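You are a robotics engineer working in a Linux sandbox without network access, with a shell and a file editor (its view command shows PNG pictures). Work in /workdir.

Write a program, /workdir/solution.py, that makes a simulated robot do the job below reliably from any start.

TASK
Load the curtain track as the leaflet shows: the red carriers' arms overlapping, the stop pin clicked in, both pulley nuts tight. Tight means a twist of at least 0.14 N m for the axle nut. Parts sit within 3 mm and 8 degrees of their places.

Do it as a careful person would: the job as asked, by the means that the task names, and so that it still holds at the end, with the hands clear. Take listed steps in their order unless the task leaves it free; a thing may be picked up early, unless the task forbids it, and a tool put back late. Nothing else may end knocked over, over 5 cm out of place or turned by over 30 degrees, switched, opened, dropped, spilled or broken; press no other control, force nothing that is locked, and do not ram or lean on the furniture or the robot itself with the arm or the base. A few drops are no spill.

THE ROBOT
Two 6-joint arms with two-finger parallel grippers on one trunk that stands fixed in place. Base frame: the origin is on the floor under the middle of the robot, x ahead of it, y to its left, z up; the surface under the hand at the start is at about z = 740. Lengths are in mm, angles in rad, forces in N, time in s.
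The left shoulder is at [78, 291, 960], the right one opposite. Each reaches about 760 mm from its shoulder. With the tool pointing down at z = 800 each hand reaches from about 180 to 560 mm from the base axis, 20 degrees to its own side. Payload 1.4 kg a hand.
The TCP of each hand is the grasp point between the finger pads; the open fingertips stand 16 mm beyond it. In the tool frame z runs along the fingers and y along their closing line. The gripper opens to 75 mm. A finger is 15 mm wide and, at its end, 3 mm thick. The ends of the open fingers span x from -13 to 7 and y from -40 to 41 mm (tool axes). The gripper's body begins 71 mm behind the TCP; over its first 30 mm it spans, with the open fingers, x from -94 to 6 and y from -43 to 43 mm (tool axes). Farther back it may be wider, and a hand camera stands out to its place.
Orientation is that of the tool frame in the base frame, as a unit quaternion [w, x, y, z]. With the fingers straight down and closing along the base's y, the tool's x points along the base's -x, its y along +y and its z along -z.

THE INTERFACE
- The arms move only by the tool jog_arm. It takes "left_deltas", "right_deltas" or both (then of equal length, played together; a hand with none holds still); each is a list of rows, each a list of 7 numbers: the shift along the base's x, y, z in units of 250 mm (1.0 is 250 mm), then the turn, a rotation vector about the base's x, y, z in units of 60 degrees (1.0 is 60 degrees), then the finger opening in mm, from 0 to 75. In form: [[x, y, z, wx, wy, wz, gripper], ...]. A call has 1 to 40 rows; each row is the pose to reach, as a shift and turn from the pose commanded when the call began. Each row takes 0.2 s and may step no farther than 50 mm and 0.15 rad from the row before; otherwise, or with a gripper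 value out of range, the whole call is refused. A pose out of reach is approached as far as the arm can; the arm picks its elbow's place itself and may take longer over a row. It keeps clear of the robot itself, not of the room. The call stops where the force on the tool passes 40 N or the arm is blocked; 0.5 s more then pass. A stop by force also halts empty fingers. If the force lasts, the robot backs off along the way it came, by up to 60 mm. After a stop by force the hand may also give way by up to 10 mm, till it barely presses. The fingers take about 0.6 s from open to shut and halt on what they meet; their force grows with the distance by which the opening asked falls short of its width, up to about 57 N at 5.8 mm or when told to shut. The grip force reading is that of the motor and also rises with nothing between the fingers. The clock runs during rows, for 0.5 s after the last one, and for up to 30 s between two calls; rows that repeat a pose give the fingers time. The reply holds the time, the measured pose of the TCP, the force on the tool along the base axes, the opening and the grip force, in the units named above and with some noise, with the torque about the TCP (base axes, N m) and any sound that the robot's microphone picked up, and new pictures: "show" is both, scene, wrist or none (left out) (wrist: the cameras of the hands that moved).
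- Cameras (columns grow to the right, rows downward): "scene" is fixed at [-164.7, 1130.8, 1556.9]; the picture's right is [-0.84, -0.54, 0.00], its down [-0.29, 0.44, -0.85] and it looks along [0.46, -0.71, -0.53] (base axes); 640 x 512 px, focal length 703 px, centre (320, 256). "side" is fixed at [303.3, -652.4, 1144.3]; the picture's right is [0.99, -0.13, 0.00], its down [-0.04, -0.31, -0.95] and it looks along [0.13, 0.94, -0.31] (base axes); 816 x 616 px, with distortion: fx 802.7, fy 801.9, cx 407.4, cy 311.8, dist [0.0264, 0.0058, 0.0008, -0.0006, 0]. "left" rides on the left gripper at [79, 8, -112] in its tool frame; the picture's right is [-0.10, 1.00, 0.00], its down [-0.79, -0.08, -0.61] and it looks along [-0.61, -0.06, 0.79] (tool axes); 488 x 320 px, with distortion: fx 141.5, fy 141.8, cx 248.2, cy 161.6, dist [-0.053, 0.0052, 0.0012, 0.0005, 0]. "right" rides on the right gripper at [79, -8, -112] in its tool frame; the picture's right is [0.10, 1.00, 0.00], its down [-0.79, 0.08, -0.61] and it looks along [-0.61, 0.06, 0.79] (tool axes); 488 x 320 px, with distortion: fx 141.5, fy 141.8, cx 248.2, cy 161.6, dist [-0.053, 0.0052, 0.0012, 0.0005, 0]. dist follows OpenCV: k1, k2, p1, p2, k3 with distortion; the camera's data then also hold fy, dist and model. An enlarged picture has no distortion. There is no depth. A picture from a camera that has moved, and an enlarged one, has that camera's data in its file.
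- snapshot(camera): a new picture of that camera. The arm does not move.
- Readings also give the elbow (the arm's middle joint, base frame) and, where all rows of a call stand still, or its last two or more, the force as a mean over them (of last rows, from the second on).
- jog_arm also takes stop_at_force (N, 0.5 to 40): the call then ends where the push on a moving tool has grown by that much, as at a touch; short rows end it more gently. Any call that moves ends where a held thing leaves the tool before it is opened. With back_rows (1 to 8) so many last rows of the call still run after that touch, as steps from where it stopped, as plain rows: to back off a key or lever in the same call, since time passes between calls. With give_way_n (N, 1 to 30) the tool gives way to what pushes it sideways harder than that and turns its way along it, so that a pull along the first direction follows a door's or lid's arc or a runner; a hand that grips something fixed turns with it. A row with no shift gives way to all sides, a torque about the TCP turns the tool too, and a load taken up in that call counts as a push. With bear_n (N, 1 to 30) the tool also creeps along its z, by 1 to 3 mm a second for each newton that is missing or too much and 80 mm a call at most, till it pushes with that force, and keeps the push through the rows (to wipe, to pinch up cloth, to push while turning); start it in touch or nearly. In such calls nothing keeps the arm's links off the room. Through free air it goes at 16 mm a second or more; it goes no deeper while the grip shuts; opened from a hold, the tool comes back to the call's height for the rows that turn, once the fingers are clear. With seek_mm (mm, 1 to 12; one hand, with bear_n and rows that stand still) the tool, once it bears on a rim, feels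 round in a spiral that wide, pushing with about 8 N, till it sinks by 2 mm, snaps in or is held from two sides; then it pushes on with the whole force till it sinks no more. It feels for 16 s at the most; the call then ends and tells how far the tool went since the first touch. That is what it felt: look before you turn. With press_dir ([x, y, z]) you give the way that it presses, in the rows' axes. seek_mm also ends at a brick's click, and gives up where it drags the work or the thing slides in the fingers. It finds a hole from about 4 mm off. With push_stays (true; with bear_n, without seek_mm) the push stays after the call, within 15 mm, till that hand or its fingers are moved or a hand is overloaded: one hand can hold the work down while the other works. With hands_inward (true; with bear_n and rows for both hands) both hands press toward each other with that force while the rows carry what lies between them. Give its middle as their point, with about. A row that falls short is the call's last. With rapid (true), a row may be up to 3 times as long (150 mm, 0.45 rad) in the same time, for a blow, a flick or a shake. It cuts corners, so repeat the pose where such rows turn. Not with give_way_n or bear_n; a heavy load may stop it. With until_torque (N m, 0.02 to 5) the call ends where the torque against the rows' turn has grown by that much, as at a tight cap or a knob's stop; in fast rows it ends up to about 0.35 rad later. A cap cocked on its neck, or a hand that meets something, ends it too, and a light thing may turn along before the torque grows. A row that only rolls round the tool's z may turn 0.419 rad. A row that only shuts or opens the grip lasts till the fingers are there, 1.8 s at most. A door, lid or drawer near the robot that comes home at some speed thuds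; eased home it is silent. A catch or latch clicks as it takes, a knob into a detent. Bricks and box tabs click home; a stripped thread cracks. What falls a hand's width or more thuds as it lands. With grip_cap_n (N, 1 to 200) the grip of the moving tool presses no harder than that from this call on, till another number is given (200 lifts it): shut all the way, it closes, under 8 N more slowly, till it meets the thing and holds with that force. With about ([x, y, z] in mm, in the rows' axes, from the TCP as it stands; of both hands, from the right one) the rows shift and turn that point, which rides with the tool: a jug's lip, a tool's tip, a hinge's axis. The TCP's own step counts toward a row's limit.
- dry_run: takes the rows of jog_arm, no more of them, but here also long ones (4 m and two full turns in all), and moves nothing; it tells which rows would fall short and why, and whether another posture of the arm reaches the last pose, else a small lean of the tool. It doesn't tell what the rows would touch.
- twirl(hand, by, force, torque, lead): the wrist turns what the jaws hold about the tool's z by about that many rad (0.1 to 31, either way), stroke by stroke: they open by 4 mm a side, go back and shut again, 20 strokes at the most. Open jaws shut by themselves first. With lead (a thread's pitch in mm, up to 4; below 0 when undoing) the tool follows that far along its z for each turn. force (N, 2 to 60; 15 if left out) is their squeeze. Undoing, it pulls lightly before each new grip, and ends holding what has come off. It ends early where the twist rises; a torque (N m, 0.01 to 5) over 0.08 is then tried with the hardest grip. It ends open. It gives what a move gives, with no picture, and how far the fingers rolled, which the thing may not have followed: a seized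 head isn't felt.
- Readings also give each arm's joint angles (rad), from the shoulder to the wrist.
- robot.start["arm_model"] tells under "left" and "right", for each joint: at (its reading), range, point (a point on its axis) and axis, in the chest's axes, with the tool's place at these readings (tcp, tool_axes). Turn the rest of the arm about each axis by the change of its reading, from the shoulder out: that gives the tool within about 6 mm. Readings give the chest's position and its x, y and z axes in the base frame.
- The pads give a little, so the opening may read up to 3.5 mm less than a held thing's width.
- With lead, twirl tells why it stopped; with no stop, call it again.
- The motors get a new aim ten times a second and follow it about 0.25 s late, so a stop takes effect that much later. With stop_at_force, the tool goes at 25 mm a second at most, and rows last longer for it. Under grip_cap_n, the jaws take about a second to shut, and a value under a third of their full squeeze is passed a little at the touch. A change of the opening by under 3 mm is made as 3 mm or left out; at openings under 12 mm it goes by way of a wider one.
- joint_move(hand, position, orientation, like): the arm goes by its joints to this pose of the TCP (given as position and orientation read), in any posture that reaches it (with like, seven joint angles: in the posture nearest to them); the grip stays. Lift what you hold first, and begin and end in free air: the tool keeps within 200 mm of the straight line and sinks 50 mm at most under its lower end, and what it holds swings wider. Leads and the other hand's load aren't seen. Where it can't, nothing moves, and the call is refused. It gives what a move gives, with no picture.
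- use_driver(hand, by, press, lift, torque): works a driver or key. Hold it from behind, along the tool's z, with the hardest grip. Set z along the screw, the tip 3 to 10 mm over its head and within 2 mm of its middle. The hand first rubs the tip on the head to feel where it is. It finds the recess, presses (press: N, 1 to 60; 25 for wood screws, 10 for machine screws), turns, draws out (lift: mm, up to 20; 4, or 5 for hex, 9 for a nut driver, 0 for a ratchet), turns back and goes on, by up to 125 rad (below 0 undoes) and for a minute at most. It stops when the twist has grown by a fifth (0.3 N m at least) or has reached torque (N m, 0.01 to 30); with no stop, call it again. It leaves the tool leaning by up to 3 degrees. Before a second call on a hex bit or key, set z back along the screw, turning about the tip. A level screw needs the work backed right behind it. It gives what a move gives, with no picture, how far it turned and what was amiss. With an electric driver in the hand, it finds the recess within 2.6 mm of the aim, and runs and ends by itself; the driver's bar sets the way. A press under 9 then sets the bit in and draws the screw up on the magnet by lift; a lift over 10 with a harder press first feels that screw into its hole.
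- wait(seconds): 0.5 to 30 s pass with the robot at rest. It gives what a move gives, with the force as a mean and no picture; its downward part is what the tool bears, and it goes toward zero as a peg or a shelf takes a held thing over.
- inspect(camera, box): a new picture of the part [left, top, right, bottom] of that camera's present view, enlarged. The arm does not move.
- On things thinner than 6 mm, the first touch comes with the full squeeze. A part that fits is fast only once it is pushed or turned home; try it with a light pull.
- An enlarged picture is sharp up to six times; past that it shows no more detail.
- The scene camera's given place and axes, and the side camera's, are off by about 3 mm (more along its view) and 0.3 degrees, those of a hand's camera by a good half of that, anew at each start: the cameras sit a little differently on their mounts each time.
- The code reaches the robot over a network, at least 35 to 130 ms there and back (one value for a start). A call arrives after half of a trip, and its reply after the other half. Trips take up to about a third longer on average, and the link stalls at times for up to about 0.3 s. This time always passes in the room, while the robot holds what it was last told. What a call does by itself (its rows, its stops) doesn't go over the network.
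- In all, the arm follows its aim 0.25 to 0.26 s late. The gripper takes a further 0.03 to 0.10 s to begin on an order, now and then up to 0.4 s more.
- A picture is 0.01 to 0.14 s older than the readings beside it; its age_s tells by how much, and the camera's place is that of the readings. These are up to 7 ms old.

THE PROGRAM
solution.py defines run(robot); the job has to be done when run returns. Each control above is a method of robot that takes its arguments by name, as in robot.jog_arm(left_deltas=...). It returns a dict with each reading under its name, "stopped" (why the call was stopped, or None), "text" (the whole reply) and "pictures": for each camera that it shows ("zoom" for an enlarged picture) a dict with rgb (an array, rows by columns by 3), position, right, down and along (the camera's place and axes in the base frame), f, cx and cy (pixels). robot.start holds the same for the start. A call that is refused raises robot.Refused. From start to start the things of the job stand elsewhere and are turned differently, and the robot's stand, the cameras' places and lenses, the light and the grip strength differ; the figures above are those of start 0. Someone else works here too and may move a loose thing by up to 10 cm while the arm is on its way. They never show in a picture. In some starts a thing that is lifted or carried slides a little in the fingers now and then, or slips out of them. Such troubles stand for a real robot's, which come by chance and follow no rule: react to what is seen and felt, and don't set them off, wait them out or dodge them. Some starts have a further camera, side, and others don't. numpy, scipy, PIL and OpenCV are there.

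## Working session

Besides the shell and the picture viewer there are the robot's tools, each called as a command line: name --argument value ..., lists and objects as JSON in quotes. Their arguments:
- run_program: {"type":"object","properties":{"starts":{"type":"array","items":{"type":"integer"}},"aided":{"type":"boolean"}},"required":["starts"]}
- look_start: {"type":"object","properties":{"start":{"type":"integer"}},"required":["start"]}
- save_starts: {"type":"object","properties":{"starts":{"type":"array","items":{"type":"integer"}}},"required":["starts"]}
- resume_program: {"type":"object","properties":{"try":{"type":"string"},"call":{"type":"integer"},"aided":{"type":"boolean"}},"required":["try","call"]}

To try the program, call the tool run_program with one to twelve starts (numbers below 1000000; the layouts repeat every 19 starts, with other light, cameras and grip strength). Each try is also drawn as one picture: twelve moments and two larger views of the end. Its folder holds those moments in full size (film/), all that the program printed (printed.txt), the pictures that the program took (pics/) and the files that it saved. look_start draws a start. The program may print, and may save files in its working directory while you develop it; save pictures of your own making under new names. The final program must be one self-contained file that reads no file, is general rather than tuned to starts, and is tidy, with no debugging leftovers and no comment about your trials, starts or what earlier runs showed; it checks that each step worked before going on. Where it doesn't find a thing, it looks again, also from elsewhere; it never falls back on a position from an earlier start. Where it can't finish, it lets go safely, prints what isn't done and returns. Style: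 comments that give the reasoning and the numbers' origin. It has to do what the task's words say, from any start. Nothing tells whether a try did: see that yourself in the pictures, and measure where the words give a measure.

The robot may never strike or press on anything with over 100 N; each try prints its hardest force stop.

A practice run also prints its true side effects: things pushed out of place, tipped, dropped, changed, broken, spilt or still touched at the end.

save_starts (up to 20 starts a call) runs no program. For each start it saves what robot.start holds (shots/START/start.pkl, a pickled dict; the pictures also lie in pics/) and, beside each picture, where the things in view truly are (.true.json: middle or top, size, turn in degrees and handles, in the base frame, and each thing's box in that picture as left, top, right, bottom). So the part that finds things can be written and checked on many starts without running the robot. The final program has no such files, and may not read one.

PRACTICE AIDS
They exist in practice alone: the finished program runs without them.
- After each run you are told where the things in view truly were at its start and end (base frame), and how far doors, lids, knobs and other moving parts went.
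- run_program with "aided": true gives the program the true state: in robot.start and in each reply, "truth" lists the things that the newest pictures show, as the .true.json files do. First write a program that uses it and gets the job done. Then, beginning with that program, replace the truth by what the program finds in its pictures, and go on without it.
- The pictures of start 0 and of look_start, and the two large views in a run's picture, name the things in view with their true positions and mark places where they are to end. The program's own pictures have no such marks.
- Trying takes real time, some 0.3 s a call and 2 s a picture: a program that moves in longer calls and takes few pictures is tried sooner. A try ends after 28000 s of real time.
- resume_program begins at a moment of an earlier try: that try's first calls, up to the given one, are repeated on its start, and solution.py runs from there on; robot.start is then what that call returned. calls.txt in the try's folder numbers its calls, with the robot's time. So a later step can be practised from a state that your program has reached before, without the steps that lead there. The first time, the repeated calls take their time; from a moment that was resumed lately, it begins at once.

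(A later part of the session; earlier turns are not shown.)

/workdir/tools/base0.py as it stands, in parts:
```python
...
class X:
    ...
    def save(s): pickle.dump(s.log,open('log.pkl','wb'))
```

View /workdir/pics/m.png

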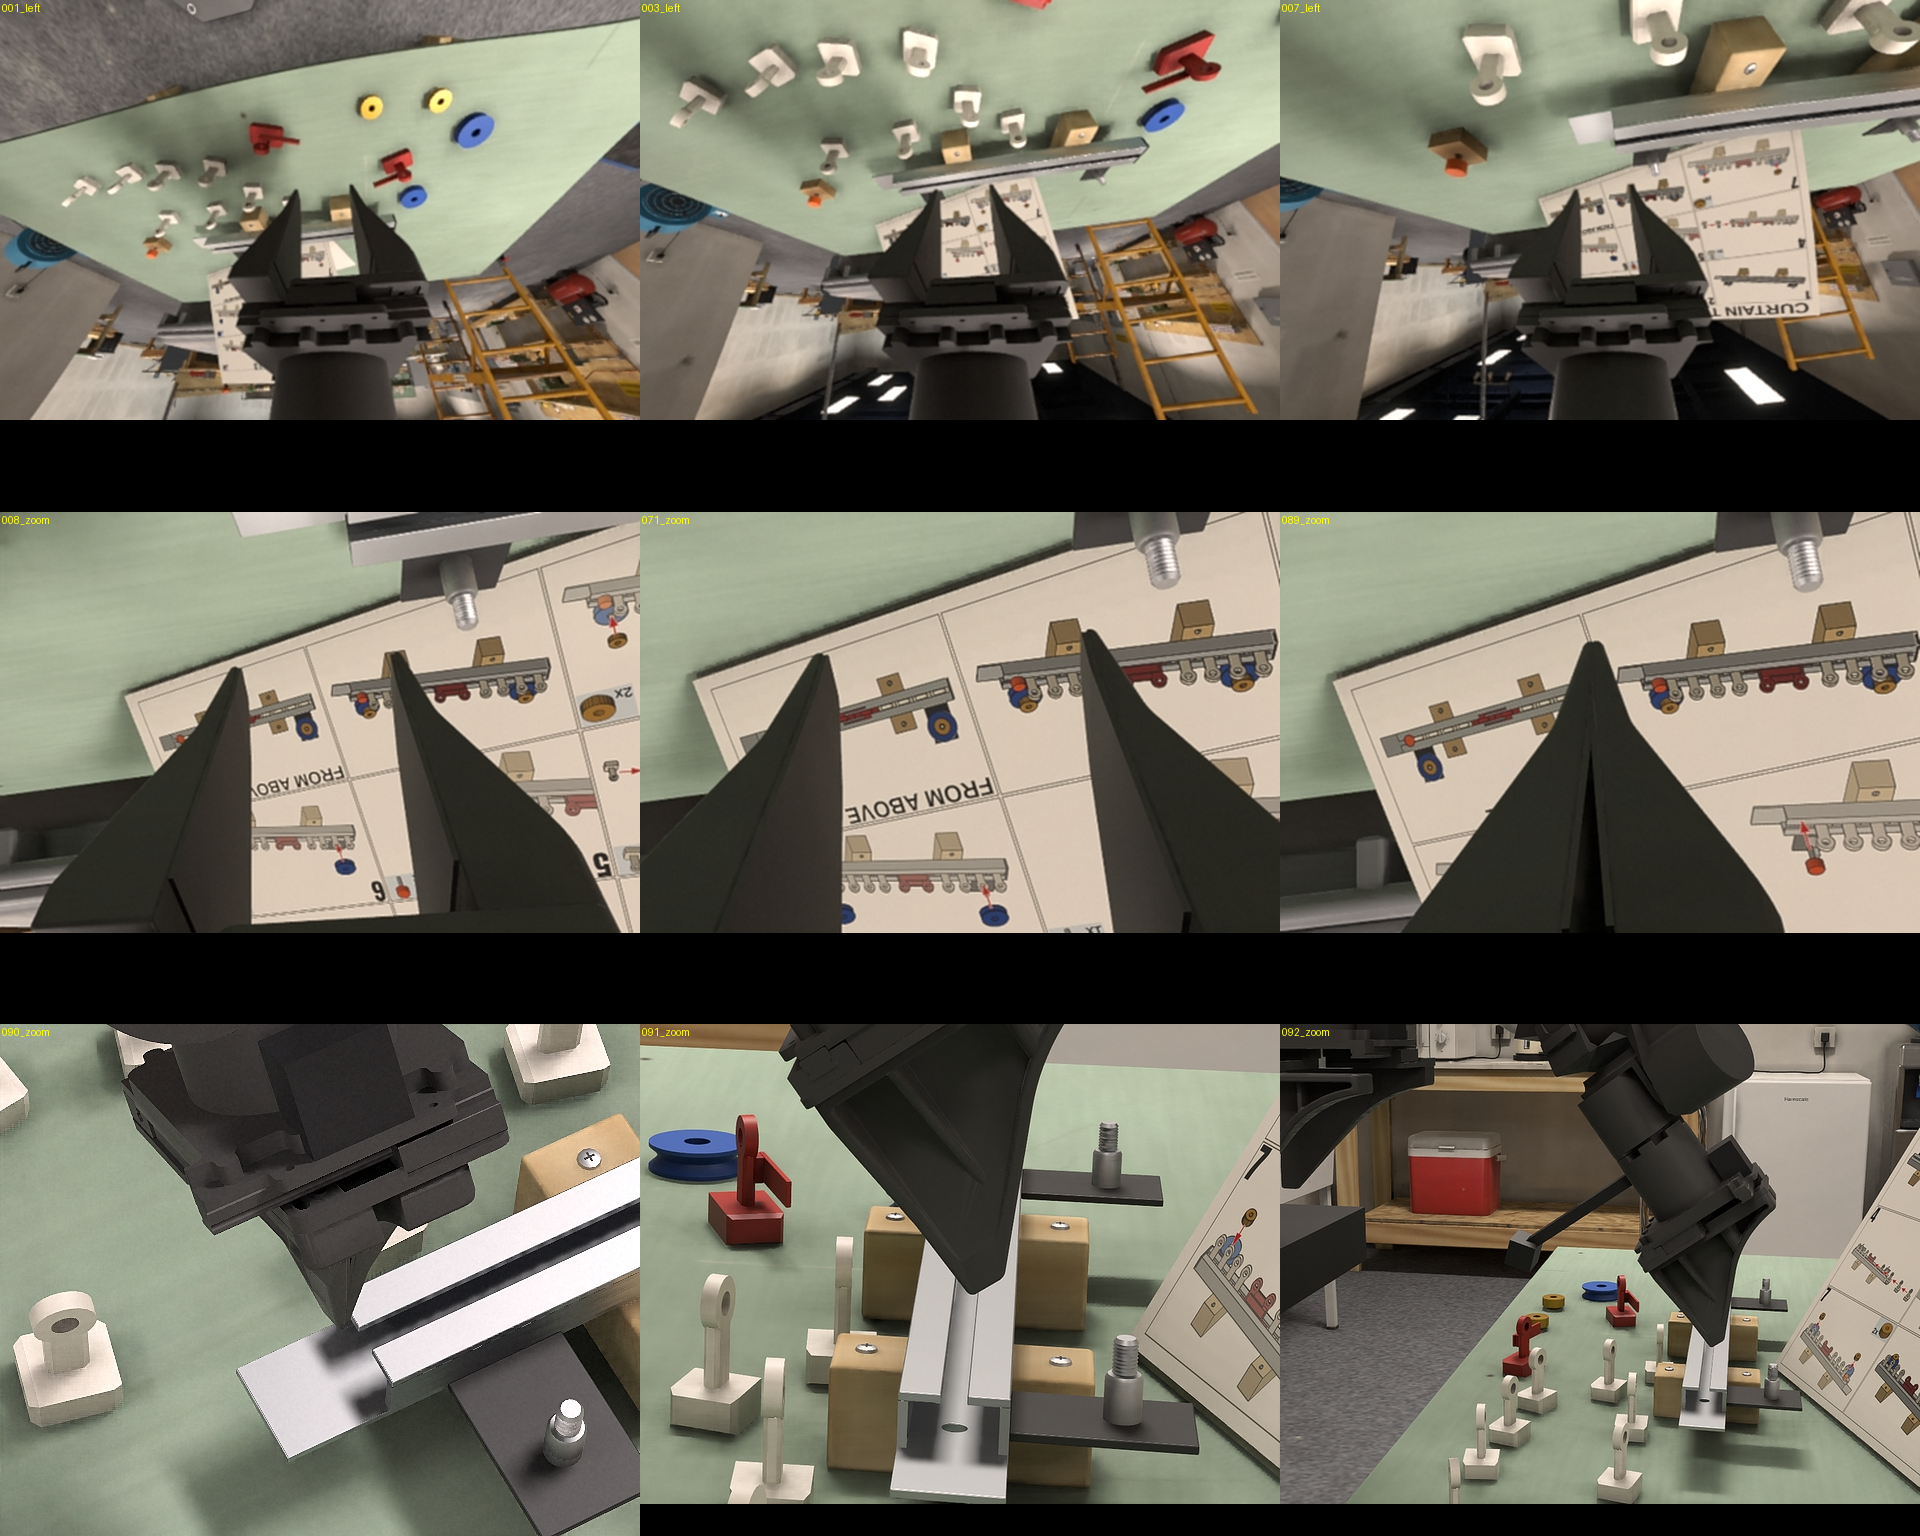

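```bash
cd /workdir; mkdir -p src; cat > src/10_geom.py <<'E'
import cv2
import numpy as np
from scipy.spatial.transform import Rotation


# ---------------------------------------------------------------------------------------------
# Poses: 4 x 4 matrices, lengths in mm
# ---------------------------------------------------------------------------------------------

DEG = np.pi / 180


def unit(v):
    return v / np.maximum(np.linalg.norm(v, axis=-1, keepdims=True), 1e-12)


def pose(shift=(0, 0, 0), turn=(0, 0, 0)):
    T = np.eye(4)
    T[:3, :3] = cv2.Rodrigues(np.array(turn, float))[0]
    T[:3, 3] = shift
    return T


def upright(x, y, z, yaw=0.0):
    return pose((x, y, z), (0, 0, yaw))


def inv(T):
    U = np.eye(4)
    U[:3, :3] = T[:3, :3].T
    U[:3, 3] = -T[:3, :3].T @ T[:3, 3]
    return U


def apply(T, points):
    return np.asarray(points, float) @ T[:3, :3].T + T[:3, 3]


def turn_of(T):
    return Rotation.from_matrix(T[:3, :3]).as_rotvec()


def to_six(T):
    return np.r_[T[:3, 3], turn_of(T)]


def from_six(v):
    return pose(v[:3], v[3:])


def yaw_of(T):
    return np.arctan2(T[1, 0] - T[0, 1], T[0, 0] + T[1, 1])


def tilt_of(T):
    return np.arccos(np.clip(T[2, 2], -1, 1))


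def wrap(angle, period=2 * np.pi):
    return (angle + period / 2) % period - period / 2


def shifted(T, by):
    return pose(by) @ T


def between(A, B, share):
    """The pose that lies this share of the straight way from A to B."""
    T = A @ pose(turn=share * turn_of(inv(A) @ B))
    T[:3, 3] = A[:3, 3] + share * (B[:3, 3] - A[:3, 3])
    return T


# ---------------------------------------------------------------------------------------------
# Shapes: unions of convex solids. They predict the edges in a picture and measure clearances.
# ---------------------------------------------------------------------------------------------

class Solid:
    """A convex body stretched over a stack of outlines with equally many corners."""

    def __init__(self, outlines, paint, curved=False, crisp=True):
        rings = np.array(outlines, float)
        ahead = np.roll(rings, -1, axis=1)
        count = rings.shape[1]
        self.rings, self.paint, self.crisp = rings, paint, crisp
        self.centre = rings.mean((0, 1))
        self.radius = np.linalg.norm(rings - self.centre, axis=2).max()
        sides = unit(np.cross(ahead[1:] - rings[:-1], rings[1:] - ahead[:-1]))
        sides *= np.sign(((rings[:-1] - self.centre) * sides).sum(2, keepdims=True))
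        caps = unit(np.cross(rings[[0, -1]], ahead[[0, -1]]).sum(1))
        caps *= np.sign(((rings[[0, -1], 0] - self.centre) * caps).sum(1, keepdims=True))
        self.normals = np.r_[sides.reshape(-1, 3), caps]
        self.offsets = (rings.reshape(-1, 3) @ self.normals.T).max(0)
        # An edge is its two ends and the normals of the two faces that meet in it.
        faces = np.r_[np.tile(caps[0], (1, count, 1)), sides, np.tile(caps[1], (1, count, 1))]
        around = np.stack([rings, ahead, faces[:-1], faces[1:]], 2).reshape(-1, 4, 3)
        along = np.stack([rings[:-1], rings[1:], sides, np.roll(sides, 1, axis=1)], 2).reshape(-1, 4, 3)
        self.edges = np.r_[around, along]
        self.smooth = np.r_[np.zeros(len(around), bool), np.full(len(along), curved)]

    def hit(self, eye, rays):
        """Which unit rays from the eye meet the solid, how far away, and the normal there."""
        to_centre = self.centre - eye
        near = np.flatnonzero(to_centre @ to_centre - np.maximum(rays @ to_centre, 0) ** 2 < self.radius ** 2)
        if not len(near):
            return near, np.zeros(0), np.zeros((0, 3))
        slope = rays[near] @ self.normals.T + 1e-12
        reach = (self.offsets - self.normals @ eye) / slope
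        entries = np.where(slope < 0, reach, -np.inf)
        enter, leave = entries.max(1), np.where(slope > 0, reach, np.inf).min(1)
        met = (enter < leave) & (enter > 0)
        return near[met], enter[met], self.normals[entries[met].argmax(1)]


class Shape:
    def __init__(self, solids, holes=()):
        """holes: (outline, normal) of each bore's mouth; it shows as an edge but hides nothing."""
        self.solids = solids
        edges = [s.edges for s in solids if s.crisp]
        smooth = [s.smooth for s in solids if s.crisp]
        for rim, normal in holes:
            normals = np.tile(np.array(normal, float), (len(rim), 1))
            edges.append(np.stack([rim, np.roll(rim, -1, axis=0), normals, normals], 1))
            smooth.append(np.zeros(len(rim), bool))
        edges, smooth = np.concatenate(edges), np.concatenate(smooth)
        # Long edges are cut up, so that each piece is nearly straight even in a distorted picture.
        pieces = np.maximum(1, np.ceil(np.linalg.norm(edges[:, 1] - edges[:, 0], axis=1) / 12)).astype(int)
        self.edge_of = np.repeat(np.arange(len(edges)), pieces)
        self.span = 1.0 / pieces[self.edge_of]
        self.begin = np.concatenate([np.arange(n) / n for n in pieces])
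        self.edges, self.smooth = edges, smooth

    def on_edges(self, edge, share):
        ends = self.edges[edge]
        return ends[:, 0] + share[:, None] * (ends[:, 1] - ends[:, 0])


def rectangle(x0, x1, y0, y1, z):
    return [(x0, y0, z), (x1, y0, z), (x1, y1, z), (x0, y1, z)]


def box(xs, ys, zs, paint, crisp=True):
    return Solid([rectangle(*xs, *ys, z) for z in zs], paint, crisp=crisp)


def bevelled(half_x, half_y, cut_x, cut_y, z):
    a, b, c, d = half_x, half_y, half_x - cut_x, half_y - cut_y
    return [(x, y, z) for x, y in ((a, d), (c, b), (-c, b), (-a, d), (-a, -d), (-c, -b), (c, -b), (a, -d))]


def circle(radius, z, x=0.0, y=0.0, corners=40):
    angle = np.arange(corners) * 2 * np.pi / corners
    radius *= 1 + (np.pi / corners) ** 2 / 3  # so that the polygon has the circle's mean radius
    return np.c_[x + radius * np.cos(angle), y + radius * np.sin(angle), np.full(corners, float(z))]


def turned(profile, paint, x=0.0, y=0.0, crisp=True):
    """An upright body of revolution; the profile lists (radius, height)."""
    return Solid([circle(r, z, x, y) for r, z in profile], paint, curved=True, crisp=crisp)


def cast(bodies, eye, rays):
    """What each ray meets first among (shape, pose) bodies: distance, normal, paint, body's index."""
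    depth, normal = np.full(len(rays), 1e9), np.zeros((len(rays), 3))
    paint, which = np.zeros(len(rays), int), np.full(len(rays), -1)
    for index, (shape, T) in enumerate(bodies):
        own_eye, own_rays = apply(inv(T), eye), rays @ T[:3, :3]
        for solid in shape.solids:
            met, distance, facing = solid.hit(own_eye, own_rays)
            if len(met):
                first = distance < depth[met]
                met = met[first]
                depth[met], normal[met] = distance[first], facing[first] @ T[:3, :3].T
                paint[met], which[met] = solid.paint, index
    return depth, normal, paint, which
E
cat > src/30_vision.py <<'E'


# ---------------------------------------------------------------------------------------------
# Pictures, and fitting shapes to their edges
# ---------------------------------------------------------------------------------------------

class View:
    """A picture with its lens data and the pose T that the camera is believed to have had."""

    def __init__(self, picture):
        self.rgb = np.asarray(picture["rgb"], np.float32)
        self.size = np.array(self.rgb.shape[1::-1])
        self.focal = np.array([picture["f"], picture.get("fy", picture["f"])], float)
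        # The camera's data count from the picture's corner, arrays from the first pixel's middle.
        self.centre = np.array([picture["cx"], picture["cy"]], float) - 0.5
        self.dist = picture.get("dist")
        self.T = pose(picture["position"])
        axes = np.array([picture["right"], picture["down"], picture["along"]], float).T
        self.T[:3, :3] = Rotation.from_matrix(axes).as_matrix()

    @property
    def eye(self):
        return self.T[:3, 3]

    def project(self, points):
        local = (np.asarray(points, float) - self.eye) @ self.T[:3, :3]
        flat = np.clip(local[..., :2] / np.maximum(local[..., 2:], 1e-3), -4, 4)
        if self.dist is not None:
            k1, k2, p1, p2, k3 = self.dist
            x, y = flat[..., 0], flat[..., 1]
            r2 = x * x + y * y
            gain = 1 + r2 * (k1 + r2 * (k2 + r2 * k3))
            flat = np.stack([x * gain + 2 * p1 * x * y + p2 * (r2 + 2 * x * x),
                             y * gain + p1 * (r2 + 2 * y * y) + 2 * p2 * x * y], -1)
        return flat * self.focal + self.centre

    def holds(self, pixels, margin=2):
        return ((pixels >= margin) & (pixels <= self.size - 1 - margin)).all(-1)


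def sample(image, pixels):
    """The image's values at a two-dimensional array of pixel places."""
    return cv2.remap(image, pixels.astype(np.float32), None, cv2.INTER_LINEAR, borderMode=cv2.BORDER_REPLICATE)


class Outline:
    """Points on those edges of a posed shape that must show in a view, `spacing` pixels apart."""

    def __init__(self, view, shape, T, others=(), spacing=4.0):
        self.view = view
        ends = shape.edges
        to_eye = apply(inv(T), view.eye) - ends[:, 0]
        front = (ends[:, 2:] * to_eye[:, None]).sum(2) > 0
        shows = np.where(shape.smooth, front[:, 0] ^ front[:, 1], front.any(1))[shape.edge_of]
        edge, begin, span = shape.edge_of[shows], shape.begin[shows], shape.span[shows]
        a = view.project(apply(T, shape.on_edges(edge, begin)))
        b = view.project(apply(T, shape.on_edges(edge, begin + span)))
        length = np.linalg.norm(b - a, axis=1) * (view.holds(a) | view.holds(b))
        total = np.r_[0, np.cumsum(length)]
        marks = np.arange(spacing / 2, total[-1], spacing)
        piece = np.searchsorted(total, marks) - 1
        edge, share = edge[piece], begin[piece] + span[piece] * (marks - total[piece]) / length[piece]
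        points, tangents = shape.on_edges(edge, share), unit(ends[edge, 1] - ends[edge, 0])

        # A ray is cast just to either side: an edge shows if nothing hides it and its sides differ.
        to_point = apply(T, points) - view.eye
        distance = np.linalg.norm(to_point, axis=1)
        aside = 0.06 * unit(np.cross(to_point, tangents @ T[:3, :3].T))
        hits = cast([(shape, T), *others], view.eye, unit(np.r_[to_point - aside, to_point + aside]))
        depth, normal, paint, _ = (np.stack(np.split(h, 2)) for h in hits)
        step = abs(depth[0] - depth[1]) > 3
        differ = step | (paint[0] != paint[1]) | ((normal[0] * normal[1]).sum(1) < 0.6)
        keep = differ & (depth.min(0) > distance - 1.2) & view.holds(view.project(to_point + view.eye))
        self.edge, self.share = edge[keep], share[keep]
        self.points, self.tangents, self.paints = points[keep], tangents[keep], paint[:, keep]
        self.place(T)

    def __len__(self):
        return len(self.points)

    def place(self, T):
        self.pixels = self.view.project(apply(T, self.points))
        self.along = unit(self.view.project(apply(T, self.points + 0.05 * self.tangents)) - self.pixels)
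        self.across = np.c_[-self.along[:, 1], self.along[:, 0]]

    def find_edges(self, reach):
        """Notes the strongest changes of colour within `reach` pixels across each point."""
        offsets = np.arange(-np.ceil(reach) - 1.5, np.ceil(reach) + 1.6, 0.5)
        line = self.pixels[:, None] + offsets[:, None] * self.across[:, None]
        profile = np.mean([sample(self.view.rgb, line + s * self.along[:, None]) for s in (-1.5, -0.5, 0.5, 1.5)], 0)
        change = np.linalg.norm(profile[:, 3:] - profile[:, :-3], axis=2) / 1.5
        before, here, after = change[:, :-2], change[:, 1:-1], change[:, 2:]
        strength = np.where((here > before) & (here >= after), here, 0)
        place = offsets[1:-4] + 0.75 + 0.25 * (after - before) / np.maximum(2 * here - before - after, 1e-6)
        best = np.argsort(-strength, axis=1)[:, :4]
        strength = np.take_along_axis(strength, best, 1)
        self.found = np.where(strength > 0, np.take_along_axis(place, best, 1), 0)
        # Grain makes up to about 4 grey levels a pixel; a faint edge beside a strong one is its halo.
        self.trust = np.clip((strength - 4) / 10, 0, 1) * np.sqrt(strength / (strength[:, :1] + 1e-6))

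    def misses(self, T, scale):
        """For a pose: how far each point is from its likeliest edge, and that match's weight."""
        moved = ((self.view.project(apply(T, self.points)) - self.pixels) * self.across).sum(1)
        miss = self.found - moved[:, None]
        weight = self.trust * np.exp(-0.5 * (miss / scale) ** 2)
        rows, best = np.arange(len(miss)), weight.argmax(1)
        return miss[rows, best], weight[rows, best]

    def slopes(self, T):
        """Pixels across the edge for each small shift and turn of the shape in its own axes."""
        by_shift = np.stack([((self.view.project(apply(T, self.points + d)) - self.pixels) * self.across).sum(1)
                             for d in 0.01 * np.eye(3)], 1) / 0.01
        return np.c_[by_shift, np.cross(self.points, by_shift)]


class Fit:
    """The pose near a guess at which a shape's edges lie on the edges of the pictures.

    `doubt` is the guess's standard deviation (three shifts, three turns, in the shape's axes) or
    its covariance; `scales` are the tolerances of the rounds in pixels, from coarse to fine.
    """

    def __init__(self, views, shape, guess, doubt, others=(), scales=(4, 2, 1, 0.7), start=None, spacing=4.0):
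        doubt = np.asarray(doubt, float)
        prior = np.linalg.inv(doubt) if doubt.ndim == 2 else np.diag(doubt ** -2.0)
        self.T = guess if start is None else start
        self.information, self.support, self.count = np.zeros((6, 6)), 0.0, 0
        for round_, scale in enumerate(scales):
            if round_ in (0, len(scales) - 2):
                self.outlines = [o for o in (Outline(v, shape, self.T, others, spacing) for v in views) if len(o)]
            if not self.outlines:
                return
            for outline in self.outlines:
                outline.place(self.T)
                outline.find_edges(2.5 * scale + 1)
            slopes = np.concatenate([o.slopes(self.T) for o in self.outlines])
            for _ in range(6):
                miss, weight = np.concatenate([o.misses(self.T, scale) for o in self.outlines], 1)
                # Neighbouring points share their errors, so each counts for a fraction only.
                weighted = slopes.T * weight / (2 * scale) ** 2
                self.information = weighted @ slopes
                pull = weighted @ miss - prior @ to_six(inv(guess) @ self.T)
                self.T = self.T @ from_six(np.linalg.solve(self.information + prior, pull))
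            self.support, self.count = weight.mean(), len(weight)
E
cat > tools/dev.py <<'E'
import glob,json,pickle,sys,os
_src=''.join(open(f).read() for f in sorted(glob.glob('/workdir/src/[0-8]*.py')))
open('/tmp/lib_%d.py'%os.getpid(),'w').write(_src)
exec(compile(_src,'/tmp/lib_%d.py'%os.getpid(),'exec'))
from PIL import Image
np.set_printoptions(precision=2,suppress=True,linewidth=200)
def loadpic(f):
    c=json.load(open(f[:-4]+'.json'));c['rgb']=np.array(Image.open(f).convert('RGB'));return View(c)
def draw(view,bodies,others=(),k=2,col=(255,0,255)):
    im=cv2.resize(view.rgb.astype(np.uint8),None,fx=k,fy=k,interpolation=cv2.INTER_CUBIC)
    for i,(s,T) in enumerate(bodies):
        o=Outline(view,s,T,list(others)+[b for j,b in enumerate(bodies) if j!=i],spacing=7/k)
        for p in o.pixels: cv2.circle(im,tuple(int(x) for x in np.round(((p+.5)*k-.5)*16)),14,col,-1,cv2.LINE_AA,4)
    return im
def sheet(ims,cols,out='/workdir/pics/m.png',labels=None):
    h=max(i.shape[0] for i in ims);w=max(i.shape[1] for i in ims)
    W=np.zeros((h*((len(ims)+cols-1)//cols),w*cols,3),np.uint8)
    for k,i in enumerate(ims):
        i=np.ascontiguousarray(i).astype(np.uint8)
        if labels: cv2.putText(i,str(labels[k]),(3,14),0,0.45,(0,0,0),3);cv2.putText(i,str(labels[k]),(3,14),0,0.45,(255,255,0),1)
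        W[k//cols*h:k//cols*h+i.shape[0],k%cols*w:k%cols*w+i.shape[1]]=i
    Image.fromarray(W).save(out)
def truth(s):
    T={}
    for f in glob.glob(f'/workdir/shots/{s%19}/pics/*.true.json'):
        for t in json.load(open(f))['things']: T[(t['name'],tuple(t['centre']))]=t
    return list(T.values())
E
cat > tools/shapes.py <<'E'
from dev import *
TP=dict(w=16.5,ledge=34,L=352,zf0=42,zf1=44.3,zl0=60,zl1=62,slot=4.2,wi=14,cap=3,px=73.5,pw=19,pz0=42,pz1=45,ax=51,ay0=39,ay1=325,ar=6,az=60,sr=4,sz=72,bx=42,by0=99,by1=262,bw=15,hy=25,hr=4,capw=16.5,capz=62)
def track(p):
    g=type('o',(),p);S=[box((-g.w,g.w),(-g.ledge,g.L),(g.zf0,g.zf1),1)]
    for s in(-1,1):
        S+=[box((s*g.wi,s*g.w),(0,g.L),(g.zf1,g.zl0),1),box((s*g.slot,s*g.w),(0,g.L),(g.zl0,g.zl1),1)]
    S.append(box((-g.capw,g.capw),(g.L,g.L+g.cap),(g.zf0,g.capz),2))
    for y in(g.ay0,g.ay1):
        S+=[box((g.w,g.px),(y-g.pw,y+g.pw),(g.pz0,g.pz1),2),turned([(g.ar,g.pz1),(g.ar,g.az-1),(g.ar-1,g.az)],1,g.ax,y),turned([(g.sr,g.az),(g.sr,g.sz-.8),(g.sr-.8,g.sz)],1,g.ax,y)]
    for y in(g.by0,g.by1): S.append(box((-g.bx,g.bx),(y-g.bw,y+g.bw),(0,g.zf0),3))
    return Shape(S,[(circle(g.hr,g.zf1,0,g.hy),(0,0,1))])
GP=dict(a=13,b=15,cx=2,cy=3,h=13,sa=3,sb=6,sx=1.5,sy=2,R=10,t=3,zc=44,r=4,cz=1.5)
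CP=dict(GP,b=20,x0=6,x1=8,y0=-48,y1=6,z0=22,z1=33)
def runner(p,paint=4):
    g=type('o',(),p)
    ring=lambda r,x: circle(r,x,0,g.zc)[:,[2,0,1]]
    sec=lambda a,h,y:[(-a,y,0),(a,y,0),(a,y,h),(-a,y,h)]
    S=[Solid([sec(g.a-g.cx,g.h-g.cz,-g.b),sec(g.a,g.h,g.cy-g.b),sec(g.a,g.h,g.b-g.cy),sec(g.a-g.cx,g.h-g.cz,g.b)],paint),Solid([bevelled(g.sa,g.sb,g.sx,g.sy,z) for z in(g.h,g.zc-6)],paint),Solid([ring(g.R,x) for x in(-g.t,g.t)],paint,True)]
    if 'x0' in p: S+=[box((g.x0,g.x1),(g.y0,g.y1),(g.z0,g.z1),paint),box((2,g.x0),(-5,5),(g.z0,g.z1),paint,False)]
    return Shape(S,[(ring(g.r,s*g.t),(s,0,0)) for s in(-1,1)])
PP=dict(R=23.5,rim=1.5,gr=17,h=14,r=6.5)
def pulley(p):
    g=type('o',(),p)
    return Shape([turned([(g.R,0),(g.R,g.rim),(g.gr,g.h/2)],6),turned([(g.gr,g.h/2),(g.R,g.h-g.rim),(g.R,g.h)],6)],[(circle(g.r,g.h),(0,0,1))])
NP=dict(R=13,z0=4,cr=8,h=14,r=4.2)
def nut(p):
    g=type('o',(),p)
    return Shape([turned([(g.cr,0),(g.cr,g.z0)],7),turned([(g.R,g.z0),(g.R,g.h)],7)],[(circle(g.r,g.h),(0,0,1))])
IP=dict(R=10,z0=24,h=38,r=3,c=1.2,b=20,bz=16)
def pin(p):
    g=type('o',(),p)
    return Shape([turned([(g.r,0),(g.r,g.z0)],1),turned([(g.R,g.z0),(g.R,g.h-g.c),(g.R-g.c,g.h)],8),box((-g.b,g.b),(-g.b,g.b),(-4,g.bz),3)])
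def refine(build,p,groups,free,doubt,scales=(4,3,2,1.5,1,1,.8,.8),sig=2.0):
    "groups: list of [views,T,guess]"
    p=dict(p)
    for sc in scales:
        sh=build(p);d=[build({**p,k:p[k]+.01}) for k in free];n=len(free)
        H=np.eye(n)/sig**2;b=np.zeros(n);keep=[]
        for g in groups:
            f=Fit(g[0],sh,g[2],doubt,scales=(sc,),start=g[1]);g[1]=T=f.T
            if not f.count: continue
            J=[];K=[];m=[];w=[]
            for o in f.outlines:
                o.place(T);o.find_edges(2.5*sc+1);mm,ww=o.misses(T,sc);m.append(mm);w.append(ww);J.append(o.slopes(T))
                K.append(np.stack([((o.view.project(apply(T,s.on_edges(o.edge,o.share)))-o.pixels)*o.across).sum(1)/.01 for s in d],1))
            J,K,m,w=map(np.concatenate,(J,K,m,w));w=w/(2*sc)**2;P=np.diag(np.array(doubt)**-2.)
            A=np.linalg.inv((J.T*w)@J+P);B=(J.T*w)@K;r=(J.T*w)@m-P@to_six(inv(g[2])@T)
            H+=(K.T*w)@K-B.T@A@B;b+=(K.T*w)@m-B.T@A@r;keep.append((g,A,B,r));g[3:]=[f.support]
        dp=np.linalg.solve(H,b)
        for k,x in zip(free,dp): p[k]+=x
        for g,A,B,r in keep: g[1]=g[1]@from_six(A@(r-B@dp))
    sd=np.sqrt(np.diag(np.linalg.inv(H)))
    print(' '.join(f'{k}={p[k]:.2f}({s:.2f})' for k,s in zip(free,sd)))
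    return p
E
cat > /tmp/t.py <<'E'
import sys;sys.path.insert(0,'/workdir/tools')
from shapes import *
import time
sh=track(TP);ims=[]
res={}
for s in range(19):
    v=loadpic(f'shots/{s}/pics/000_scene.png')
    g=cv2.GaussianBlur(v.rgb,(0,0),1.0);gx=cv2.Sobel(g,-1,1,0)/8;gy=cv2.Sobel(g,-1,0,1)/8
    T0=upright(580,40,740);o=Outline(v,sh,T0,spacing=5)
    best=[]
    for yaw in np.arange(-10,10.1,1.)*DEG:
        o.place(upright(580,40,740,yaw))
        P=apply(upright(0,0,740,yaw),o.points)
        G=np.array([(x,y,0) for x in np.arange(520,640,2.5) for y in np.arange(-20,120,2.5)])
        px=v.project(G[:,None]+P)
        e=np.linalg.norm(sample(gx,px)*o.across[:,:1]+sample(gy,px)*o.across[:,1:],axis=2)
        sc=np.minimum(e,25).mean(1);i=sc.argmax();best.append((sc[i],*G[i,:2],yaw))
    b=max(best);T=upright(b[1],b[2],740,b[3])
    f=Fit([v],sh,T,[10,10,.1,.001,.001,.1],scales=(1.5,1,.7));res[s]=f.T
    print(s,f.T[:3,3],round(yaw_of(f.T)/DEG,1),round(f.support,2))
pickle.dump(res,open('tools/tracks.pkl','wb'))
E
python3 /tmp/t.py
```

```text
0 [554.19  57.3  740.  ] -0.7 0.78
1 [584.01  58.74 740.  ] 0.4 0.7
2 [583.48  48.48 740.01] 0.0 0.64
3 [574.36  53.72 740.  ] -0.5 0.72
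4 [571.87  53.43 740.  ] -0.2 0.75
5 [576.38  57.11 740.  ] -0.4 0.59
6 [577.04  41.49 740.01] 0.1 0.78
7 [576.53  56.7  740.  ] -0.1 0.72
8 [573.46  52.8  740.  ] -0.1 0.67
9 [571.64  53.08 740.01] -0.2 0.75
10 [575.12  45.59 740.01] 0.1 0.66
11 [581.11  62.05 740.01] 0.0 0.74
12 [584.92  43.6  740.01] 0.2 0.57
13 [572.83  47.63 740.01] 0.1 0.71
14 [568.1   49.81 740.  ] -0.2 0.74
15 [574.17  49.76 740.01] 0.2 0.7
16 [570.54  50.63 740.01] -0.2 0.72
17 [570.2   91.41 740.  ] -0.0 0.68
18 [570.71  43.66 740.01] -0.0 0.75
```

```bash
cd /workdir; cat > /tmp/t.py <<'E'
import sys;sys.path.insert(0,'/workdir/tools')
from shapes import *
def coarse(views,sh,T,R=14,st=.7):
    v0=views[0];G=np.array([a*v0.T[:3,0]+b*v0.T[:3,1] for a in np.arange(-R,R,st) for b in np.arange(-R,R,st)]);sc=0
    for v in views:
        o=Outline(v,sh,T,spacing=10)
        if not len(o): continue
        g=cv2.GaussianBlur(v.rgb,(0,0),2.5);gx=cv2.Sobel(g,-1,1,0)/8;gy=cv2.Sobel(g,-1,0,1)/8
        px=v.project(G[:,None]+apply(T,o.points))
        sc=sc+np.minimum(np.linalg.norm(sample(gx,px)*o.across[:,:1]+sample(gy,px)*o.across[:,1:],axis=2),8).sum(1)
    return shifted(T,G[sc.argmax()])
groups=[];meta=[]
for s in (6,2,18,15):
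    for ids in (range(1,11),range(11,21)):
        vs=[loadpic(f'runs/003_start{s}/pics/{i:03d}_zoom.png') for i in ids]
        T0=upright(575,51,740);T=coarse(vs[:5],track(TP),T0,18)
        groups.append([vs[:5],T,T0]);meta.append((s,vs))
free=[k for k in TP]
p=refine(track,TP,groups,free,[6,6,6,.005,.005,.005],scales=(8,8,6,4,3,2,1.5,1,1,.8))
for g in groups: print(to_six(g[1])*[1,1,1,57,57,57],round(g[3],2))
pickle.dump((p,[g[1] for g in groups]),open('/tmp/tp.pkl','wb'))
sh=track(p)
sheet([draw(groups[a][0][b],[(sh,groups[a][1])],k=1)[:512,:640] for a,b in[(0,1),(0,4),(1,1),(4,1),(2,4),(5,4)]],3)
# loose parts
G={}
for (s,vs),g in zip(meta,groups):
    C=upright(575,51,740)@inv(g[1])
    for v in vs: v.T=C@v.T
    for t in truth(s):
        T=upright(*t['centre'][:2],t['foot_top_z'][0],(t['yaw']+90)*DEG)
        if 'carrier' in t['name']: T=T@pose((0,14,0))
        use=[v for v in vs if v.holds(v.project(t['centre']),60)]
        if use: G.setdefault(t['name'],[]).append([use[:1],T,T])
pickle.dump({k:[[[v.__dict__ for v in g[0]],g[1],g[2]] for g in x] for k,x in G.items()},open('/tmp/G.pkl','wb'))
E
python3 /tmp/t.py
```

```text
w=16.76(0.03) ledge=34.38(0.07) L=359.42(0.63) zf0=37.27(0.07) zf1=40.32(0.07) zl0=55.57(0.10) zl1=58.40(0.10) slot=4.22(0.01) wi=14.03(0.03) cap=0.02(0.04) px=74.77(0.13) pw=19.85(0.04) pz0=37.56(0.07) pz1=40.29(0.07) ax=51.93(0.09) ay0=39.86(0.07) ay1=329.32(0.58) ar=5.93(0.02) az=55.85(0.10) sr=3.85(0.02) sz=67.51(0.12) bx=44.06(0.08) by0=99.57(0.18) by1=269.32(0.47) bw=18.24(0.03) hy=25.00(2.00) hr=4.00(2.00) capw=17.40(0.05) capz=59.34(0.11)
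[574.21  42.71 736.68  -0.07  -0.33   0.11] 0.81
[575.2   44.88 743.6    0.12   0.12   0.09] 0.72
[584.02  43.37 743.66  -0.19  -0.61   0.11] 0.77
[576.98  47.58 741.58  -0.02   0.04   0.08] 0.66
[571.74  46.24 740.78   0.07   0.24   0.01] 0.8
[578.13  48.84 743.04  -0.02   0.01  -0.03] 0.7
[573.99  45.83 742.89  -0.11  -0.21   0.26] 0.78
[577.21  43.81 741.49  -0.06   0.08  -0.07] 0.7
```

View /workdir/pics/m.png

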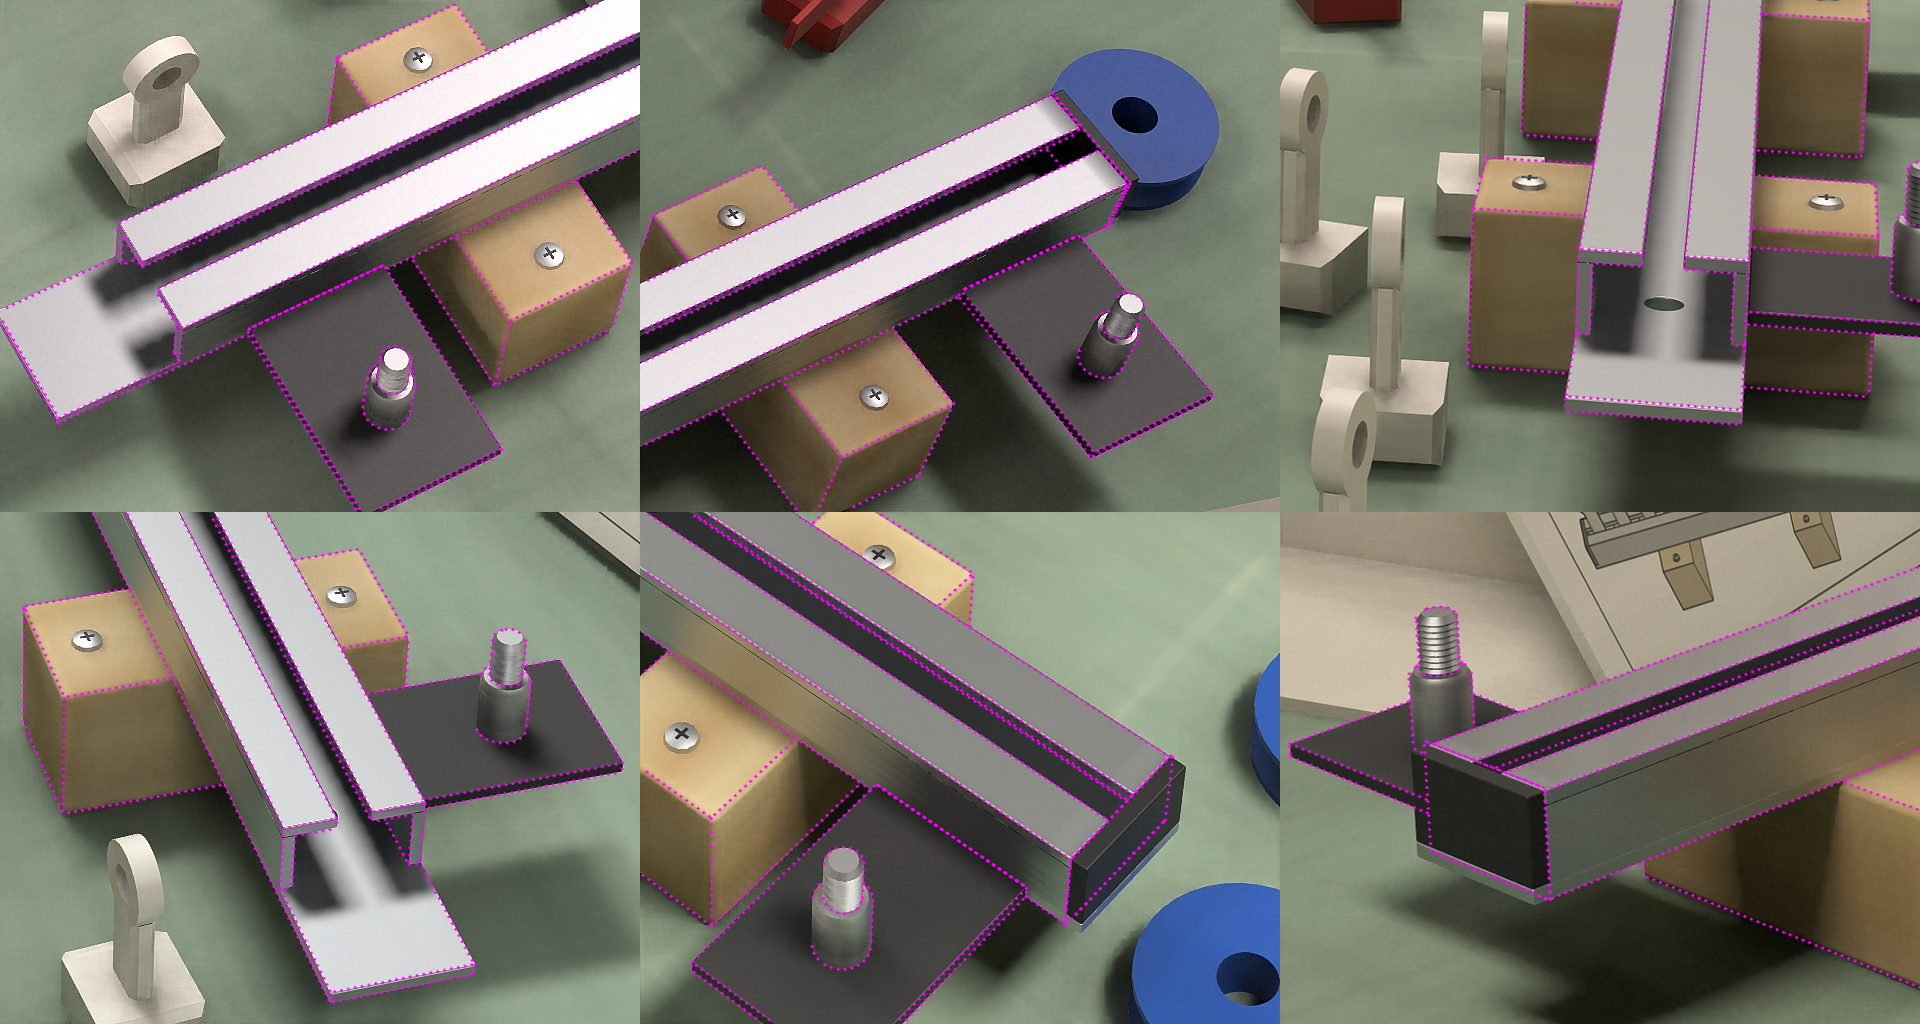

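```bash
cd /workdir; python3 - <<'E'
import re
s=open('src/30_vision.py').read()
s=s.replace("""        differ = step | (paint[0] != paint[1]) | ((normal[0] * normal[1]).sum(1) < 0.6)
""","""        differ = step | (paint[0] != paint[1]) | ((normal[0] * normal[1]).sum(1) < 0.6) | (edge >= shape.first_hole)
""")
open('src/30_vision.py','w').write(s)
s=open('src/10_geom.py').read()
s=s.replace("""        for rim, normal in holes:
""","""        self.first_hole = sum(map(len, edges))
        for rim, normal in holes:
""")
open('src/10_geom.py','w').write(s)
s=open('tools/shapes.py').read()
s=re.sub(r"TP=dict\(.*\n","TP=dict(w=16.8,ledge=34.3,L=360,zf0=37,zf1=40,zl0=55.3,zl1=58.1,slot=4.2,wi=14,cap=4,px=75,pw=20,pz0=37,pz1=40,ax=52,ay0=40,ay1=330,ar=6,az=55.5,sr=3.9,sz=67.2,bx=44,by0=100,by1=270,bw=18,hy=21,hr=4,capw=16.8,capz=58.1)\n",s)
s=s.replace("(-g.ledge,g.L),","(-g.ledge,g.L+g.cap),").replace("(g.zf0,g.capz)","(g.zf1,g.capz)")
open('tools/shapes.py','w').write(s)
s=open('/tmp/t.py').read()
s=s.replace("scales=(8,8,6,4,3,2,1.5,1,1,.8)","scales=(4,3,3,2,2,1.5,1,1,.8),sig=.5").replace("575,51","575,46").replace("groups.append([vs[:5],T,T0])","T=Fit(vs[:5],track(TP),T0,[6,6,6,.005,.005,.005],scales=(8,6,4,2),start=T).T;groups.append([vs[:5],T,T0])")
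s=s[:s.index("pickle.dump({k:")]+'''
ims=[]
for name,b,P,dz in [('curtain glider',runner,GP,.03),('master carrier',runner,CP,.03),('cord pulley',pulley,PP,.001),('axle nut',nut,NP,.001),('stop pin',pin,IP,.02)]:
    gs=G[name][:22]
    for g in gs: g[1]=coarse(g[0],b(P),g[1],7,.4)
    p=refine(b,P,gs,list(P),[2,2,1,.003,.003,dz],scales=(4,4,3,3,2,2,1.5,1,1,.8),sig=1)
    print(name,len(gs),np.median([to_six(inv(g[2])@g[1]) for g in gs],0),np.median([g[1][:3,3]-g[2][:3,3] for g in gs],0),np.round([g[3] for g in gs],1))
    for g in sorted(gs,key=lambda g:-g[3])[:5 if b==runner else 2]:
        v=g[0][0];im=draw(v,[(b(p),g[1])],k=1.5);u,w=(v.project(apply(g[1],(0,-10 if 'car' in name else 0,25 if b==runner else 10)))*1.5).astype(int)
        ims.append(im[max(w-180,0):w+180,max(u-180,0):u+180])
sheet(ims[:10]+ims[11:],5)
'''
open('/tmp/t.py','w').write(s)
E
python3 /tmp/t.py
```

```text
w=16.76(0.01) ledge=34.38(0.04) L=359.61(0.28) zf0=36.75(0.03) zf1=39.88(0.04) zl0=54.99(0.05) zl1=57.92(0.05) slot=4.23(0.01) wi=14.01(0.02) cap=3.80(0.03) px=74.75(0.06) pw=19.88(0.02) pz0=37.07(0.04) pz1=39.80(0.04) ax=51.91(0.04) ay0=39.95(0.04) ay1=329.77(0.26) ar=5.94(0.01) az=55.51(0.06) sr=3.86(0.02) sz=67.02(0.07) bx=44.03(0.04) by0=99.52(0.08) by1=269.48(0.21) bw=18.40(0.02) hy=20.82(0.09) hr=3.95(0.05) capw=16.97(0.03) capz=58.00(0.05)
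[573.91  42.82 736.72  -0.1   -0.22   0.12] 0.83
[575.26  43.71 744.43   0.08   0.05   0.08] 0.74
[583.75  42.99 743.73  -0.12  -0.6    0.06] 0.76
[576.87  47.26 742.18  -0.04   0.04   0.05] 0.66
[571.48  45.52 741.89  -0.01   0.25  -0.02] 0.82
[579.5   47.15 742.85  -0.04  -0.02  -0.06] 0.72
[573.55  45.82 742.67   0.03  -0.1    0.19] 0.8
[580.31  40.42 740.77  -0.09   0.05  -0.14] 0.76
a=13.03(0.02) b=15.04(0.03) cx=2.02(0.03) cy=3.03(0.07) h=12.56(0.04) sa=3.03(0.02) sb=7.05(0.03) sx=1.51(0.03) sy=2.04(0.08) R=9.97(0.02) t=3.04(0.01) zc=42.97(0.04) r=4.42(0.03) cz=1.52(0.03)
curtain glider 22 [-1.95  0.94  0.28 -0.   -0.    0.  ] [-1.85  1.01  0.28] [0.7 0.9 0.8 0.6 0.8 0.9 0.7 0.8 0.8 0.5 0.9 0.4 0.8 0.8 0.9 0.9 0.9 0.8 0.9 0.9 0.7 0.7]
a=13.01(0.02) b=21.99(0.03) cx=2.01(0.04) cy=3.10(0.09) h=13.92(0.04) sa=3.03(0.04) sb=7.02(0.04) sx=1.52(0.05) sy=2.08(0.12) R=9.94(0.03) t=3.02(0.02) zc=44.38(0.06) r=4.40(0.04) cz=1.51(0.04) x0=7.12(0.03) x1=9.43(0.03) y0=-45.79(0.08) y1=5.79(0.06) z0=24.06(0.05) z1=35.72(0.05)
master carrier 15 [-1.3  -0.96 -0.44  0.    0.    0.  ] [-2.01  0.01 -0.44] [0.8 0.8 0.7 0.9 0.9 0.7 0.9 0.2 0.8 0.8 0.8 0.9 0.6 0.9 0.9]
R=23.96(0.02) rim=-0.00(0.02) gr=14.71(0.10) h=13.97(0.03) r=6.50(0.03)
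cord pulley 11 [-1.56  0.66 -0.55 -0.    0.    0.  ] [-1.76  0.32 -0.55] [0.6 1.  0.3 0.7 0.9 0.6 0.8 0.9 0.9 0.6 0.8]
R=13.03(0.02) z0=2.91(0.26) cr=4.51(0.72) h=12.96(0.26) r=4.29(0.03)
axle nut 13 [-0.54 -1.69  0.08  0.   -0.    0.  ] [-1.85  0.33  0.08] [0.9 0.9 0.6 0.9 0.8 0.9 0.9 0.1 0.8 0.9 0.9 0.9 0.9]
R=9.89(0.02) z0=24.59(0.05) h=37.49(0.10) r=3.21(0.04) c=0.76(0.14) b=19.87(0.02) bz=14.51(0.03)
stop pin 8 [-2.09  1.54 -0.59  0.   -0.    0.  ] [-2.09  1.54 -0.59] [0.9 0.9 0.9 0.9 0.9 0.8 0.9 0.7]
```

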